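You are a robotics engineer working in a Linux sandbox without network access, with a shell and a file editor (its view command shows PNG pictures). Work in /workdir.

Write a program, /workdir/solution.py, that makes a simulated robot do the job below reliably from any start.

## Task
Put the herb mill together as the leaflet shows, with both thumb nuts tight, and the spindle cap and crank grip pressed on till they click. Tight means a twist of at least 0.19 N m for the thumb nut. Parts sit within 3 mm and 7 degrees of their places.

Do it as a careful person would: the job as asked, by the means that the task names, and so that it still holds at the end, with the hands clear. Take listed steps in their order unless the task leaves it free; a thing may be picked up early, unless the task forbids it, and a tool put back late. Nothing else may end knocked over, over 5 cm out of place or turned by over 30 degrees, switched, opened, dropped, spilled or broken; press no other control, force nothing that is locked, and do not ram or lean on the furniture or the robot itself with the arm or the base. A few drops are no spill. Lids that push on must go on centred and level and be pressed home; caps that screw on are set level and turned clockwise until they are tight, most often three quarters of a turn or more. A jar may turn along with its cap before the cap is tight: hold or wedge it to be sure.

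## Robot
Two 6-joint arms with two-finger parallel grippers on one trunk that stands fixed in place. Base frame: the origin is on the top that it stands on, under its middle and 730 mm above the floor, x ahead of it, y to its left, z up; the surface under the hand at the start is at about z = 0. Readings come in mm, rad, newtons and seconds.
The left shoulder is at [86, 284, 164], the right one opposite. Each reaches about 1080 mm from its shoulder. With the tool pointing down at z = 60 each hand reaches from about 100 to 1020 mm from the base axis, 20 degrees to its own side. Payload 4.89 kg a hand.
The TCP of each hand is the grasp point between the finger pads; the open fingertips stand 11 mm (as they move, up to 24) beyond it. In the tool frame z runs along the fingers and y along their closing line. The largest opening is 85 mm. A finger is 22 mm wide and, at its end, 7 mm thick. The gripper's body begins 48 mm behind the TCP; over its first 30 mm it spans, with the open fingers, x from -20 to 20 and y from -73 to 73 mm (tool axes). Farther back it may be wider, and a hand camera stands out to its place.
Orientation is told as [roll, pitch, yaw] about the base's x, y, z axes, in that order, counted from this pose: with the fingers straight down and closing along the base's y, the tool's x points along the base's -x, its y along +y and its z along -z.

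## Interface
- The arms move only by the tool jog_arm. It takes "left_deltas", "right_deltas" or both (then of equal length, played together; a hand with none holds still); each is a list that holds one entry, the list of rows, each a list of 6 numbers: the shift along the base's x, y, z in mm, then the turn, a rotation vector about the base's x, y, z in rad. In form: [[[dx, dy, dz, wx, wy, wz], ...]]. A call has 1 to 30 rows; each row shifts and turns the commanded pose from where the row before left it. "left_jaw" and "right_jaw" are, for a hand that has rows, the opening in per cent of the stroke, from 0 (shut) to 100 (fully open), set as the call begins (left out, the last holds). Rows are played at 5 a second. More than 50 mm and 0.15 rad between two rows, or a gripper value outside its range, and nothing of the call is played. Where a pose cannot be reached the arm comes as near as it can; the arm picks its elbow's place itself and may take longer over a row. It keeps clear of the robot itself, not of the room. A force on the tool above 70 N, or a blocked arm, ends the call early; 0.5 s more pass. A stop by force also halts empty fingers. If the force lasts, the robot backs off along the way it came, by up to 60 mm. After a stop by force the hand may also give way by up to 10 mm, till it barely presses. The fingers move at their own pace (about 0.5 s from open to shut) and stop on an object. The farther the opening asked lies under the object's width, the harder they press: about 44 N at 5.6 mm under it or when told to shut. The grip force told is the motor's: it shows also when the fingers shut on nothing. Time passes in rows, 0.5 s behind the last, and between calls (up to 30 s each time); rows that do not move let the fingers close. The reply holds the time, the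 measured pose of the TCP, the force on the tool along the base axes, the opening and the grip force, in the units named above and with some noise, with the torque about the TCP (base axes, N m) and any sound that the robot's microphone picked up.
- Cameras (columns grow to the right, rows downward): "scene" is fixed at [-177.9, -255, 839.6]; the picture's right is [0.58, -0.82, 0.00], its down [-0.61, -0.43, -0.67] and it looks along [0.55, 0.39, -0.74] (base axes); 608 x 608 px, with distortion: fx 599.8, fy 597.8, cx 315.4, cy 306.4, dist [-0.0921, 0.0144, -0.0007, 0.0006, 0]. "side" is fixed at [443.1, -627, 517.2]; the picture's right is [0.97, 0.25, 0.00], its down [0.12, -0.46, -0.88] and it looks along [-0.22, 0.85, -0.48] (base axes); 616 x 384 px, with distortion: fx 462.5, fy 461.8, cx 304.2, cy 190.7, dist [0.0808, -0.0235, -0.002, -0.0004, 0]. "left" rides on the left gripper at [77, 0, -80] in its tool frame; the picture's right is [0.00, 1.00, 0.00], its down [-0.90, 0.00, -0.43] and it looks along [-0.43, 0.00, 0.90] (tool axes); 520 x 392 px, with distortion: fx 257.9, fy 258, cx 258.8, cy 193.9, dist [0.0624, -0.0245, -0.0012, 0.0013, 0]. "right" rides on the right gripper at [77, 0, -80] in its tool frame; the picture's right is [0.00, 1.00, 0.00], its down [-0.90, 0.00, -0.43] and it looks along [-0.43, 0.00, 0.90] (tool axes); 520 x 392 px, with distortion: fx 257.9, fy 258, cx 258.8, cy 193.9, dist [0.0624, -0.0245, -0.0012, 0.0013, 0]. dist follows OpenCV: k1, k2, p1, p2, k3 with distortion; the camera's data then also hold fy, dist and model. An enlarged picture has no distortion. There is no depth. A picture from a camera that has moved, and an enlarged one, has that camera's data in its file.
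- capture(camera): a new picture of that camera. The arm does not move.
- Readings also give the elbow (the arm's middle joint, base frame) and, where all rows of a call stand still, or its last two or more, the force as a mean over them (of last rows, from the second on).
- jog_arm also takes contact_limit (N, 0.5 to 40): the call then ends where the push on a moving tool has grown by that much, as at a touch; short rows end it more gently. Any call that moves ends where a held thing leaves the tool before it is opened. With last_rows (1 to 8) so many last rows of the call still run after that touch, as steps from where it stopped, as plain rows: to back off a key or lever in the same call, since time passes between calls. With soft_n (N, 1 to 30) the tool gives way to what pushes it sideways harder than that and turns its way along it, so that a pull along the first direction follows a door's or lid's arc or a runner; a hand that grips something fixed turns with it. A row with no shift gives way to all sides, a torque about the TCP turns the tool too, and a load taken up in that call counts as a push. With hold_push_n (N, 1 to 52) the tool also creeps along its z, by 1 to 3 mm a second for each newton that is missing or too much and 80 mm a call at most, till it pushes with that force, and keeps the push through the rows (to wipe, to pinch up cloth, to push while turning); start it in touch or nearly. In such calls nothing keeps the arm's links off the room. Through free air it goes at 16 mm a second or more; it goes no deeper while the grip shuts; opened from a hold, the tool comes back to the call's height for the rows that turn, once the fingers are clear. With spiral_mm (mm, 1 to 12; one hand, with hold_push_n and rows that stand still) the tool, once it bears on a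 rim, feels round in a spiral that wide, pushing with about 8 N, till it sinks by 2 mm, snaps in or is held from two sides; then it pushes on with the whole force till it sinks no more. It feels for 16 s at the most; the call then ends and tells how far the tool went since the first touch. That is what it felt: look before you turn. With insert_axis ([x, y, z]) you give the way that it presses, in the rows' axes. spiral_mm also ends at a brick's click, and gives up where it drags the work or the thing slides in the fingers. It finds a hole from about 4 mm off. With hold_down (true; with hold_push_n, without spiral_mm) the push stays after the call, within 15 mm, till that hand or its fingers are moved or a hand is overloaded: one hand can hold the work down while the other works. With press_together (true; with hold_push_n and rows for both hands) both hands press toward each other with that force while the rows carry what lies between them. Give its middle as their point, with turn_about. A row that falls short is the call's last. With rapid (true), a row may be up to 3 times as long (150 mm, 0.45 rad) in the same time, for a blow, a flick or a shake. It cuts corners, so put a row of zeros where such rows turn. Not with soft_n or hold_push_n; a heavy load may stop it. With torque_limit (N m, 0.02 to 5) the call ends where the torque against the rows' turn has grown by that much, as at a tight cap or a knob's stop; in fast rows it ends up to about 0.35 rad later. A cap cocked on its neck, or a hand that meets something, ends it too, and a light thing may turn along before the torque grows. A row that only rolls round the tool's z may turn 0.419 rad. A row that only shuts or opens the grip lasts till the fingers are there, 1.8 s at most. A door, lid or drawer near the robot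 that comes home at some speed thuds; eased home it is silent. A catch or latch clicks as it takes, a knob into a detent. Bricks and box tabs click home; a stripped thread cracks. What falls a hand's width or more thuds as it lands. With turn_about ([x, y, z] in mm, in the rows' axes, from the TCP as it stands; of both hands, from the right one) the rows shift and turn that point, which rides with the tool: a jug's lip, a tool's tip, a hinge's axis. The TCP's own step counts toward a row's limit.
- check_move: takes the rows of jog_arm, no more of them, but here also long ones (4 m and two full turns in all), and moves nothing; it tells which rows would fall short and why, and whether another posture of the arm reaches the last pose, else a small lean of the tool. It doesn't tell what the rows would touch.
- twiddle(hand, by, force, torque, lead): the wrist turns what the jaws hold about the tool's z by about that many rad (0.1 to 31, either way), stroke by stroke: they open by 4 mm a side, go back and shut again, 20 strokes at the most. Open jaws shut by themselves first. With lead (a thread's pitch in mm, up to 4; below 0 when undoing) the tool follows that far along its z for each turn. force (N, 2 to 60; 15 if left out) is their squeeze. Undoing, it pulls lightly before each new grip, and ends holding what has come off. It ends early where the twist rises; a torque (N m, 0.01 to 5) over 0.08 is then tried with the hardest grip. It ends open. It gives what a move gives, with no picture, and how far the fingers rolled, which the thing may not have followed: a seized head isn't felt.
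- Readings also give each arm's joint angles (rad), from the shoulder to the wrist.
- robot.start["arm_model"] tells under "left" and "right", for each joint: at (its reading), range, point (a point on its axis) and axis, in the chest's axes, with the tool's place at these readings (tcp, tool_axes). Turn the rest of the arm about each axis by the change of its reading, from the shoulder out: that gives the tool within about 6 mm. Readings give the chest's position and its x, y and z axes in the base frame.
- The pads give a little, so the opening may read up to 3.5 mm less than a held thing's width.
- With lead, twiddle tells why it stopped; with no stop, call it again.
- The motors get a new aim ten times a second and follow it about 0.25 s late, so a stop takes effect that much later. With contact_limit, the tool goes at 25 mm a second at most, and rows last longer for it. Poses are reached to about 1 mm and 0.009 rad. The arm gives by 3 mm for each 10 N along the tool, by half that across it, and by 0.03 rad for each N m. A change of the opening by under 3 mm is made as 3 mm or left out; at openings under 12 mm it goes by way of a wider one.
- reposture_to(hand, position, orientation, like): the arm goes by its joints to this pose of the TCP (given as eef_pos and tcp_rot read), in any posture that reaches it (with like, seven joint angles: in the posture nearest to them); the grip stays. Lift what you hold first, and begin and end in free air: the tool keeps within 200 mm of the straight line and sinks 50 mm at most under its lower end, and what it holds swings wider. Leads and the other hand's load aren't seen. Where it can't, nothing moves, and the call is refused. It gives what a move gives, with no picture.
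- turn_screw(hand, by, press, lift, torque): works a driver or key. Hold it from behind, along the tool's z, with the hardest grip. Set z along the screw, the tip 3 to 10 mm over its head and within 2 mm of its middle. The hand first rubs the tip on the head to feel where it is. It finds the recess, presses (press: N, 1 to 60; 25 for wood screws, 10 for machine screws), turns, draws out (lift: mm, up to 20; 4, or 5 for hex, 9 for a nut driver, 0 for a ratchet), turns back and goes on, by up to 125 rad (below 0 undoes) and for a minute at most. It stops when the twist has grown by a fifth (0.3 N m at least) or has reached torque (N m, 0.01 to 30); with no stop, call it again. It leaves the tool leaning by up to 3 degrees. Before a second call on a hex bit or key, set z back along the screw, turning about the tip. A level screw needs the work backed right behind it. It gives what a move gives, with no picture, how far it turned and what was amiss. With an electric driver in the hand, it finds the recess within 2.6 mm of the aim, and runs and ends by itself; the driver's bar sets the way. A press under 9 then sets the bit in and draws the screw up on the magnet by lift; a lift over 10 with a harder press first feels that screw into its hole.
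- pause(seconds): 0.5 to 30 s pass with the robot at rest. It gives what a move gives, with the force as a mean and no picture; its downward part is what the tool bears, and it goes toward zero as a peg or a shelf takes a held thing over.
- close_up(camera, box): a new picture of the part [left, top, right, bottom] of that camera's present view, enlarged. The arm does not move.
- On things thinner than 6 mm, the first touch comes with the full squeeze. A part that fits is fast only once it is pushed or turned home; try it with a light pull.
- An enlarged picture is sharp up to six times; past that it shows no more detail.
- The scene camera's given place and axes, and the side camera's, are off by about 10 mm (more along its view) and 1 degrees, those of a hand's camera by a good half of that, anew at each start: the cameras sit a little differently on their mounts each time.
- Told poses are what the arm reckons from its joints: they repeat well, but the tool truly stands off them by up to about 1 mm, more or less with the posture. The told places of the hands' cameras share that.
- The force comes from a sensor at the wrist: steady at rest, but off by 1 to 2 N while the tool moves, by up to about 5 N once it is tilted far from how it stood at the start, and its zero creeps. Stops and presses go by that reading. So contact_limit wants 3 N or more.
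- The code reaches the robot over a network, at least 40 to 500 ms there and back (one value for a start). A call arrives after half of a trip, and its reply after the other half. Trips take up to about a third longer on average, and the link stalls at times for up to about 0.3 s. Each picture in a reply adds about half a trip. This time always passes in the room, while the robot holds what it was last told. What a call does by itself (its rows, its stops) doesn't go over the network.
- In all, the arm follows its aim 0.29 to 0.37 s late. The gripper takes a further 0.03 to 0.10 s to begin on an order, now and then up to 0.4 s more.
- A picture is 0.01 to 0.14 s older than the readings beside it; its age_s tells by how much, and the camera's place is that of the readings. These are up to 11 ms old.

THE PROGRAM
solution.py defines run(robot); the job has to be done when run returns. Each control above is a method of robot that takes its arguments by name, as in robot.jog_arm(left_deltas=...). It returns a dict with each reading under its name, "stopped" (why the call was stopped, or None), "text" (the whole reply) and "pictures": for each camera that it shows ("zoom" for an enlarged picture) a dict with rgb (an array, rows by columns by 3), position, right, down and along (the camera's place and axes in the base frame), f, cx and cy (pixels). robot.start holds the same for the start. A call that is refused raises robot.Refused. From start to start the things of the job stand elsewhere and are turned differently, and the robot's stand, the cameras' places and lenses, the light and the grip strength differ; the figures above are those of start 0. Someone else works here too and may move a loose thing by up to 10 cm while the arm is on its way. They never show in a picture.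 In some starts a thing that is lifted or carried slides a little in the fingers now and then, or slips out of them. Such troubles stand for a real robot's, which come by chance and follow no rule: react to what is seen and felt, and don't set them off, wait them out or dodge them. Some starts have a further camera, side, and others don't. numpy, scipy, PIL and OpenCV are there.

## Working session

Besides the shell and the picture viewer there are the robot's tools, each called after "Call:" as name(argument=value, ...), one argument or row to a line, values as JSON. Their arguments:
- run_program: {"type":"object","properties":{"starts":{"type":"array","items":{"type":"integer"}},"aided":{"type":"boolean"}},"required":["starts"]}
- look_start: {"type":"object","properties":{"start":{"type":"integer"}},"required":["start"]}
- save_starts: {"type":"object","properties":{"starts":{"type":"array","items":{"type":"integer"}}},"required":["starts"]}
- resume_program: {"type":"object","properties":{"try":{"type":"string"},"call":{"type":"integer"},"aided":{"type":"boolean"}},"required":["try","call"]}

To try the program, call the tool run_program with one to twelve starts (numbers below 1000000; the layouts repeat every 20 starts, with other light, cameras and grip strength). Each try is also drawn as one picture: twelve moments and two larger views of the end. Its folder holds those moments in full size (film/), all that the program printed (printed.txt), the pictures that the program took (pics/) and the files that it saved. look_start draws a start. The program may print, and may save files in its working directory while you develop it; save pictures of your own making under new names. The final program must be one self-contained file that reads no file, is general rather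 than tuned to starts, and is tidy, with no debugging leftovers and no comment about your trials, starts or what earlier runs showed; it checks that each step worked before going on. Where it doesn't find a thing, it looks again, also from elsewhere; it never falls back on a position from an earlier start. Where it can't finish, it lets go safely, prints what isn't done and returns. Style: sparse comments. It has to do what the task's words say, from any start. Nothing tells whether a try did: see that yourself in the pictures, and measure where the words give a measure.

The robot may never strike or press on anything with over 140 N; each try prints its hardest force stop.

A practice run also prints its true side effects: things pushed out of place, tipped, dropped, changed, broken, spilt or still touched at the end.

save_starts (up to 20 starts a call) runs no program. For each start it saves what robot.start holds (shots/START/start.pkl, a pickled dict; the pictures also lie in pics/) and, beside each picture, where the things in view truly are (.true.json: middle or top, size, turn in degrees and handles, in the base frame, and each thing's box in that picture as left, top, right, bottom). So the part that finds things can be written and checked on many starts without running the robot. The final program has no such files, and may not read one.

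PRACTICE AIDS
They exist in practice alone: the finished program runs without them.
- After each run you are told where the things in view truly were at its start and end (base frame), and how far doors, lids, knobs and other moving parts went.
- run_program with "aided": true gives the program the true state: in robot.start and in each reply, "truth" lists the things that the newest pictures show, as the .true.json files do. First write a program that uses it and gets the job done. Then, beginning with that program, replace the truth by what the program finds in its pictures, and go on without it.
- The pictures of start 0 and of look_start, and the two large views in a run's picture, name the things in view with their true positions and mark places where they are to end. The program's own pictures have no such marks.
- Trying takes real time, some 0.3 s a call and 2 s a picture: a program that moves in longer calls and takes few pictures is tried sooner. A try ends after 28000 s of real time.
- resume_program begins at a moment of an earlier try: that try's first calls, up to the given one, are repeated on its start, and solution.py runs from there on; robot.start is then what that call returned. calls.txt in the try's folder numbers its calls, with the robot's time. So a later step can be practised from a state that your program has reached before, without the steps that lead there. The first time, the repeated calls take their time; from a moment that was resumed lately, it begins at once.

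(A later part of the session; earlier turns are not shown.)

```bash
cd /workdir && sed -n 1530,1980p solution.py
```

```text
        self.find(part, first and yaw_of(first.pose @ FLIP))
        try:
            self.lift(part, self.fitting_picks(part))
        except NoWay:
            if part is self.spindle:
                raise
            self.bring_out(part)
            self.find(part)
            self.lift(part, self.fitting_picks(part))

    def standing(self):
        """The things that cannot be moved out of the way."""
        return [thing for thing in self.things if thing.kind in ("stand", "spindle", "packet")]

    def is_open(self, thing, spare):
        balls = placed(thing.pose, thing.shape.balls[::5])
        with self.room.supposing(self.standing()):
            return min(self.room.fixed_gaps(balls), self.room.thing_gaps(balls)) > spare

    def is_workable(self, site, spare=0.0):
        """Whether the hand would get at every place of the mill, with room to spare, if the housing stood there."""
        hand, room, fixed = self.hand, self.room, self.standing()
        places = apply(site, [work[:3] for work in WORK[:-2]])
        if norm(places[:, :2] - hand.arm.base).min() < 245 + spare or not self.is_open(Thing("mill", site), 3 + spare):
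            return False
        with room.supposing(fixed):
            for x, y, z, yaws, needed in WORK:
                poses = [site @ tool_pose((x, y, z), yaw) for yaw in yaws]
                if np.sum(hand.slack(poses, 50, margin=2) > spare) < needed:
                    return False
        with room.supposing(fixed + [Thing("housing", site)]):
            drawer, grip = Thing("drawer", np.eye(4)), GRIPS["drawer"][0]
            return (any(self.seatings(drawer, inv(grip_pose(np.eye(4), grip, yaw)), grip.width, site)
                        for yaw in grip.yaws)
                    and next(self.picks(self.spindle, GRIPS["spindle"], PITCHES), None) is not None)

    def track(self, site):
        """The housing at places along the way from where it stands to the site."""
        way = (site - level(self.housing.pose))[:3, 3]
        return [Thing("housing", shift(*-way * share) @ site) for share in np.linspace(0, 1, int(norm(way) / 25) + 2)]

    def choose_site(self):
        """Where the housing stands, if that will do, or else the nearest good place for it."""
        here, best = level(self.housing.pose), None
        if self.is_workable(here):
            return here
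        for move in sorted(product(range(-300, 301, 12), repeat=2), key=norm):
            site = shift(*move) @ here
            if best is not None and norm((site - here)[:2, 3]) > norm((best - here)[:2, 3]) + 100:
                break
            if self.is_workable(site, 6.0) and all(self.is_open(thing, 3.0) for thing in self.track(site)[:-1]):
                best = site if best is None else best
                with self.room.supposing(self.standing()):
                    if len(self.pinches(site @ shift(PIN_X))) > 3:
                        return site
        if best is None:
            raise Failed("there is no room to work round the housing")
        return best

    def clear_site(self):
        """Moves aside the parts that are in the way or hard to get at, and shifts the housing if it must."""
        if self.hand.load:
            self.set_down()
        for thing in self.things:
            if not thing.known and thing.kind != "packet":
                self.find(thing)
        self.find(self.housing)
        self.measure_mill()
        site = self.choose_site()
        stays = np.allclose(site, level(self.housing.pose))
        self.reserved = [Thing("mill", site), *([] if stays else self.track(site)), Thing("way", site)]
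        for part in self.room.things:
            if part.kind in SEATS and part is not self.spindle:
                for _ in range(2):
                    if not self.hand.load and not self.is_handy(part, part.pose):
                        self.find(part)
                        with suppress(NoWay):
                            self.bring_out(part)
        if self.hand.load or stays:
            return not self.hand.load
        for thing in self.track(site):
            if self.room.thing_gaps(placed(thing.pose, thing.shape.balls[::5]), (self.housing,)) < 0:
                raise Failed("a part stands in the housing's way")
        self.slide_housing(site)
        return self.is_workable(level(self.housing.pose)) and self.clear_site()

    def slide_housing(self, site):
        hand, housing = self.hand, self.housing
        self.find(housing)
        self.take(housing, self.picks(housing, GRIPS["housing"], PITCHES, lambda pick: hand.slack(
            [site @ inv(housing.pose) @ pick.pose], pick.opening, skip=(housing,), margin=3)[0] > 0))
        hand.move(site @ inv(hand.grasp), 3.0, still=2, contact_limit=25)
        hand.let_go(8)
        housing.pose = flat(*housing.pose[:2, 3], yaw_of(housing.pose))
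        hand.rise(50)
        self.find(housing)

    def measure_mill(self):
        """Measures the housing, and the spindle's top or the crank on it, from straight above."""
        hand, housing, spindle, crank = self.hand, self.housing, self.spindle, self.crank
        for _ in range(2):
            points = apply(housing.pose, np.r_[CORNERS * (72, 42, 0) + (0, 0, 66), [(0, 0, SPINDLE_TOP)]])
            hand.go_and_see(points, 120)
            view = hand.look(around(housing.shape, housing.pose, 3), skip=(housing,))
            pose, quality = locate(housing.shape, [view], housing.pose, [5, 5, 0, 0, 0, 3])
            before = housing.pose
            if quality > LOOKS["housing"].least:
                housing.pose = pose
            else:
                housing.known = False
                self.find(housing)
            for part in self.room.things:
                if part.fitted:
                    part.pose = housing.pose @ inv(before) @ part.pose
            if quality > LOOKS["housing"].least:
                break
        if spindle.fitted and not crank.fitted:
            guess = housing.pose @ shift(z=SPINDLE_FOOT) @ turn(wrap(yaw_of(inv(housing.pose) @ spindle.pose), 90))
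            view = hand.look(apply(guess, CORNERS * 9 + (0, 0, SPINDLE_LENGTH)), skip=(spindle,))
            pose, quality = locate(spindle.shape, [view], guess, [0, 0, 0, 2.5, 2.5, 45], [0.2, 0.2, 0.3, 3, 3, 45])
            if quality < 0.45:
                raise Failed("the spindle's top is not where it should be")
            spindle.pose = pose
        if crank.fitted:
            before, view = crank.pose, hand.look(around(crank.shape, crank.pose, 15), skip=(crank,))
            pose, quality = locate(crank.shape, [view], before, [1, 1, 0, 0, 0, 25], [0.5, 0.5, 0, 0, 0, 25])
            if quality > 0.4:
                for part in (crank, *self.all("grip")):
                    part.pose = pose @ inv(before) @ part.pose if part.fitted else part.pose

    def is_seated(self, part):
        """Looks for the part at its place, from aside and from above, and measures the mill anew."""
        hand, drawer = self.hand, part.kind == "drawer"
        place = self.place_of(part)
        part.pose, part.known, part.fitted = place, True, False
        points = around(part.shape, place, 8)
        points = points[apply(inv(place), points)[:, 1] < 10] if drawer else points[points[:, 2] > 60]
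        hand.go_and_see(points, 140, 0.45, yaw_of(place) + 90 if drawer else None, 4.0 if drawer else 1.0)
        views = [hand.look(points, skip=(part,))]
        self.measure_mill()
        views.append(hand.look(points, skip=(part,)))
        place, swing = self.place_of(part), {"spindle": 45, "crank": 20, "cone": 15, "hopper": 2}.get(part.kind, 0)
        spans = [1.5, 3, 0, 0, 0, 1] if drawer else [2, 2, 2.5, 0, 5 * (part is self.crank), swing]
        pose, quality = locate(part.shape, views, place, spans, np.add(spans, (0, 0, 0.3, 0.7, 0.7, 0)))
        spans = [2, 25, 0, 0, 0, 2] if drawer else [2.5, 2.5, 30, 0, 0, swing]
        other, better = locate(part.shape, views, place @ (shift(y=-24) if drawer else shift(z=29)), spans,
                               np.add(spans, (0, 0, 0.3, 3, 3, 0)))
        if better > quality + 0.1:
            pose, quality = other, better
        part.pose, part.known = pose, quality > 0.3
        off = inv(place) @ pose
        off[2, 3] = max(off[2, 3], off[2, 3] / 2)
        play = 2.0 * (part.kind in ("crank", "grip"))
        part.fitted = bool(part.known and norm(off[:3, 3]) < 2.8 + play and tilt_of(off) < 4.5 + play)
        return part.fitted

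    def is_on_mill(self, part):
        off = (inv(self.place_of(part)) @ part.pose)[:3, 3]
        if part is self.hand.load or not part.known:
            return False
        return abs(off[0]) < 4 and (-50 < off[1] < 4 if part.kind == "drawer" else abs(off[1]) < 4 and off[2] > -4)

    def check_mill(self):
        """Makes sure, from where the hand is, that the housing still stands where it was measured."""
        hand, housing = self.hand, self.housing
        view = hand.look(around(housing.shape, housing.pose, 3), skip=(housing,))
        if len(view.edges(housing.shape, housing.pose)[0]) > 60:
            pose, quality = locate(housing.shape, [view], housing.pose, [4, 4, 0, 0, 0, 2])
            moved = norm((pose - housing.pose)[:2, 3]) > 2.5
            if quality < 0.5 or moved and quality > match(housing.shape, [view], housing.pose) + 0.08:
                hand.rise(20)
                self.measure_mill()
                raise Failed("the mill has been moved")

    def approach(self, part):
        """Carries the part to where its way in begins, and returns that way."""
        hand = self.hand
        if hand.load is not part:
            self.fetch(part)
        starts = [way[0] for way in self.seatings(part, hand.grasp, hand.opening)]
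        start = starts[hand.travel(starts)]
        self.check_hold()
        self.check_mill()
        ways = self.seatings(part, hand.grasp, hand.opening)
        if not ways:
            raise NoWay(f"there is no room to put the {part.kind} on")
        return min(ways, key=lambda way: np.abs(way[0] - start).sum())

    def lower(self, part, way):
        """Lowers the part along its way, feeling round for the hole wherever it catches."""
        hand, low_enough = self.hand, way[-1][2, 3] + SEATS[part.kind].free
        hand.settle(way[0])
        for _ in range(4):
            path = [hand.aim]
            for stage in [*way[1:-1], raised(way[-1], -1)]:
                if stage[2, 3] < path[-1][2, 3]:
                    path += list(hand.line(path[-1], stage, 3.0))
            hand.play(path[1:], contact_limit=4)
            caught = hand.pose[2, 3]
            if caught < low_enough:
                return
            self.check_mill()
            hand.play([hand.aim] * 2, hold_push_n=6, spiral_mm=3, insert_axis=[0, 0, -1])
            if hand.pose[2, 3] < low_enough:
                return
            if hand.pose[2, 3] > caught - 1.5:
                break
            way = shift(*(hand.pose - way[np.argmin(np.abs(way[:, 2, 3] - caught))])[:2, 3]) @ way
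        hand.rise(10)
        self.check_hold()
        self.measure_mill()
        raise Failed(f"the {part.kind} did not go on")

    def slip_on(self, part):
        if not part.fitted:
            self.lower(part, self.approach(part))
            self.hand.let_go()
            self.hand.rise(30)

    def slide_in(self, drawer):
        hand = self.hand
        if not self.is_on_mill(drawer):
            _, start, end = self.approach(drawer)
            hand.settle(start)
            if hand.move(end, 4.0, contact_limit=5) and norm((hand.pose - end)[:3, 3]) > 8:
                hand.move(start, 8.0)
                hand.rise(30)
                self.set_down()
                self.measure_mill()
                raise Failed("the drawer did not go into its opening")
            hand.move(raised(hand.aim, -4), 1.5, contact_limit=3)
            hand.let_go(10)
            hand.rise(45)
        place = self.place_of(drawer)
        out = (inv(place) @ drawer.pose)[1, 3]
        starts = [place @ tool_pose((0, out - KNOB - 18, 34), yaw) for yaw in ACROSS]
        start = starts[hand.travel([raised(pose, 30) for pose in starts], 0)]
        if hand.move(start, 6.0, contact_limit=5):
            raise Failed("the fingers did not get behind the drawer's knob")
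        hand.move(shift(*place[:3, 1] * (10 - out)) @ start, 4.0, contact_limit=5)
        hand.move(shift(*place[:3, 1] * -10) @ hand.aim)
        drawer.pose = place
        hand.rise(50)

    def screw_on(self, nut):
        hand, stud = self.hand, self.place_of(nut)
        if self.is_on_mill(nut):
            hovers = [tool_pose((*stud[:2, 3], NUT_HOLD + 30), yaw) for yaw in ANY_YAW]
            if hand.move(raised(hovers[hand.travel(hovers, NUT_CLEAR)], -30), 5.0, contact_limit=5):
                raise Failed("the fingers did not get round the nut")
        else:
            self.lower(nut, self.approach(nut))
        hand.load, nut.pose = None, stud
        mill = [thing for thing in self.things if thing.fitted] + [self.housing, nut]
        back, ahead = (hand.free_roll(way, NUT_CLEAR, mill) for way in (1, -1))
        start, stroke = tool_pose(hand.aim[:3, 3], hand.yaw + back), max(back + ahead, 10)
        for _ in range(NUT_TURNS * 360 // stroke):
            self.regrip(start)
            if hand.move(raised(start, -NUT_PITCH * stroke / 360) @ turn(stroke), torque_limit=0.11):
                twist = self.tighten(min(stroke, 130), zero=self.regrip(start))
                if twist > NUT_TIGHT:
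                    break
        else:
            twist = 0.0
        hand.set_opening(NUT_CLEAR)
        hand.rise(40)
        if twist < NUT_TIGHT:
            raise Failed("the nut did not come tight")
        print(f"The nut took a twist of {twist:.2f} N m.")

    def regrip(self, pose):
        """Rolls back with the fingers clear of both nut and hopper, and shuts them; returns the idle twist."""
        hand = self.hand
        hand.set_opening(NUT_CLEAR)
        hand.move(pose, still=2)
        idle = hand.twist
        hand.set_opening(0)
        if abs(hand.opening - GRIPS["nut"][0].width) > 3:
            hand.set_opening(NUT_CLEAR)
            raise Failed("the fingers did not close on the nut")
        return idle

    def tighten(self, degrees, zero):
        """Turns in small steps until the twist is ample or the pads have slid over the knurl; returns its peak."""
        hand, twists = self.hand, []
        for _ in range(degrees // 3):
            hand.play([hand.aim @ turn(3)])
            twists.append(hand.twist - zero)
            if twists[-1] > NUT_AMPLE or len(twists) > 14 and max(twists) < NUT_SNUG:
                break
        return max(twists)

    def press_on(self, part):
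        hand, hand.snapped = self.hand, False
        if not self.is_on_mill(part):
            self.lower(part, self.approach(part))
        elif part.fast:
            return
        else:
            self.take(part, self.picks(part, GRIPS[part.kind], (0,)))
        for force in (12, 18, 24, 30):
            if not hand.snapped:
                hand.play([hand.aim] * 5, hold_push_n=force)
        part.fast = hand.snapped
        hand.let_go()
        hand.rise(30)
        if not part.fast:
            raise Failed(f"the {part.kind} did not click")

    def pinches(self, pin):
        """Poses of a hand on its side that have one fingertip under the crank's end and one over its grip."""
        hand, close = self.hand, (self.crank, *self.all("grip"), *self.all("nut"))
        lean, heading, way = np.array(list(product((90, 84), range(-110, 111, 10), (-1, 1)))).T
        poses = np.array([flat(*pin[:2, 3], yaw_of(pin) + yaw, PINCH_Z) @ turn(roll, EX)
                          for yaw, roll in zip(heading + 90 * way, way * lean)])
        poses = poses @ FLIP @ shift(z=7 - fingertip(PINCH_NARROW))
        room = np.minimum(hand.slack(poses, PINCH_WIDE, skip=close, margin=3),
                          hand.slack(shift(*PINCH_RUN * pin[:3, 0]) @ poses, PINCH_WIDE, margin=5))
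        order = np.argsort(abs(heading) / 60 - lean - np.minimum(room, 8))
        return poses[order[room[order] > 0]]

    def pinch(self, grip):
        """Slides in along the crank, narrowing in time to pass over the nut, and shuts; tells if the grip clicked."""
        hand, pin = self.hand, flat(*grip.pose[:2, 3], yaw_of(self.crank.pose))
        pinches, out = self.pinches(pin), pin[:3, 0]
        pinch = pinches[hand.travel(shift(*PINCH_RUN * out) @ pinches, PINCH_WIDE)]
        outside, inside = hand.aim, raised(pinch, 2.5)
        hand.settle(outside)
        hand.snapped = False
        aslant = np.arccos(np.clip(-out @ pinch[:3, 2], -1, 1))
        if not hand.move(shift(*(10 + 4 * aslant) * out) @ pinch, 5.0, contact_limit=5):
            hand.play([raised(hand.aim, 2.5)] * 2, PINCH_NARROW)
            hand.move(inside, 3.0, contact_limit=8)
            outside = raised(outside, 2.5)
        if norm((hand.pose - inside)[:3, 3]) < 4:
            hand.play([hand.aim] * 6, 0)
            grip.fast = hand.snapped or PINCH_HOME - 4 < hand.opening < PINCH_HOME
            hand.set_opening(PINCH_NARROW + 2)
        hand.move(outside, 6.0, still=1)
        return grip.fast

    def pinch_on(self, grip):
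        """The crank gives way under a push from above, so the fingers press grip and crank together if they can."""
        if not self.is_on_mill(grip):
            self.slip_on(grip)
            self.check_on_mill(grip)
        for elsewhere in (False, True):
            with suppress(NoWay):
                if elsewhere:
                    self.turn_crank(max((-135, -90, -45, 45, 90, 135, 180), key=self.room_to_pinch))
                if grip.fast or self.pinch(grip):
                    return
            self.check_on_mill(grip)
        self.press_on(grip)

    def check_on_mill(self, part):
        if not self.is_seated(part) and not self.is_on_mill(part):
            raise Failed(f"the {part.kind} did not stay on")

    def room_to_pinch(self, swing):
        """Rates the crank's direction after that swing; the hand must also get at the grip there, to turn it back."""
        pin = level(self.crank.pose) @ turn(swing) @ shift(PIN_X)
        above = self.hand.slack([tool_pose((*pin[:2, 3], 220), yaw) for yaw in ANY_YAW], 50)
        return min(len(self.pinches(pin)), 30) * (np.mean(above > 5) > 0.6) - abs(swing) / 45

    def turn_crank(self, swing):
        hand, crank, grip = self.hand, self.crank, self.all("grip")[0]
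        axis = flat(*crank.pose[:2, 3])
        arc = np.array([axis @ turn(angle) @ inv(axis) for angle in np.linspace(0, swing, 6 + int(abs(swing) / 3))])
        self.take(grip, self.picks(grip, GRIPS["grip"], (0,), lambda pick: hand.slack(
            arc @ pick.pose, pick.opening, skip=(grip, crank), margin=3).min() > 0))
        before = grip.pose
        hand.play(list(arc @ hand.aim), contact_limit=10)
        crank.pose = level(grip.pose @ inv(before)) @ crank.pose
        hand.let_go()
        hand.rise(30)
        self.measure_mill()

    def point_crank(self):
        """Makes the crank point as on the leaflet."""
        if abs(yaw_of(inv(self.housing.pose) @ self.crank.pose)) > 3:
            self.turn_crank(yaw_of(inv(self.crank.pose) @ self.housing.pose))
        return abs(yaw_of(inv(self.housing.pose) @ self.crank.pose)) <= 3

    def attempt(self, action):
        """Repeats the action until it reports success, getting the hand clear after each mishap."""
        for index in range(ATTEMPTS):
            try:
                if action():
                    return
                trouble = "it is not yet as it should be"
            except (Failed, self.robot.Refused) as mishap:
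                trouble = mishap
                self.back_off(afresh=index % 2)
            print("Trying again:", trouble)
        raise Failed(trouble)

    def back_off(self, afresh):
        try:
            self.hand.rise()
            if afresh and self.hand.load not in (None, self.spindle):
                self.set_down()
        except (Failed, self.robot.Refused):
            self.hand.lose_aim()

    def fit(self, part, put_on):
        def once():
            near = norm((part.pose - self.place_of(part))[:2, 3]) < 15
            if near and part is not self.hand.load or part is self.spindle and not part.known:
                self.is_seated(part)
            put_on(part)
            return self.is_seated(part)

        self.attempt(once)

    def steps(self):
        yield "looking over the table", lambda: (self.measure_room(), self.survey())
        yield "making room", lambda: self.attempt(self.clear_site)
        ways = {"drawer": self.slide_in, "nut": self.screw_on, "grip": self.pinch_on, "cap": self.press_on}
        for kind in SEATS:
            for part in self.all(kind):
                yield f"fitting the {kind}", partial(self.fit, part, ways.get(kind, self.slip_on))
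        yield "pointing the crank", lambda: self.attempt(self.point_crank)

    def stand_clear(self):
        hand = self.hand
        try:
            with suppress(Failed, self.robot.Refused):
                if hand.load:
                    self.set_down()
            if hand.load:
                hand.move(raised(hand.aim, -hand.aim[2, 3]), 5.0, contact_limit=4)
                hand.let_go()
            hand.rise()
            hand.travel([shift(0, y, z) @ hand.aim for y in (0, -100, 100) for z in (120, 60)])
        except Exception as mishap:
            print("The hand could not be drawn back any further:", mishap)


def run(robot):
    assembly = Assembly(robot)
    steps = list(assembly.steps())
    for index, (name, action) in enumerate(steps):
        try:
            action()
        except Exception as trouble:
            print(f"Stopped while {name}: {trouble}. Not done:", ", ".join(name for name, _ in steps[index:]))
            break
    else:
        print("The herb mill is together.")
    assembly.stand_clear()
```

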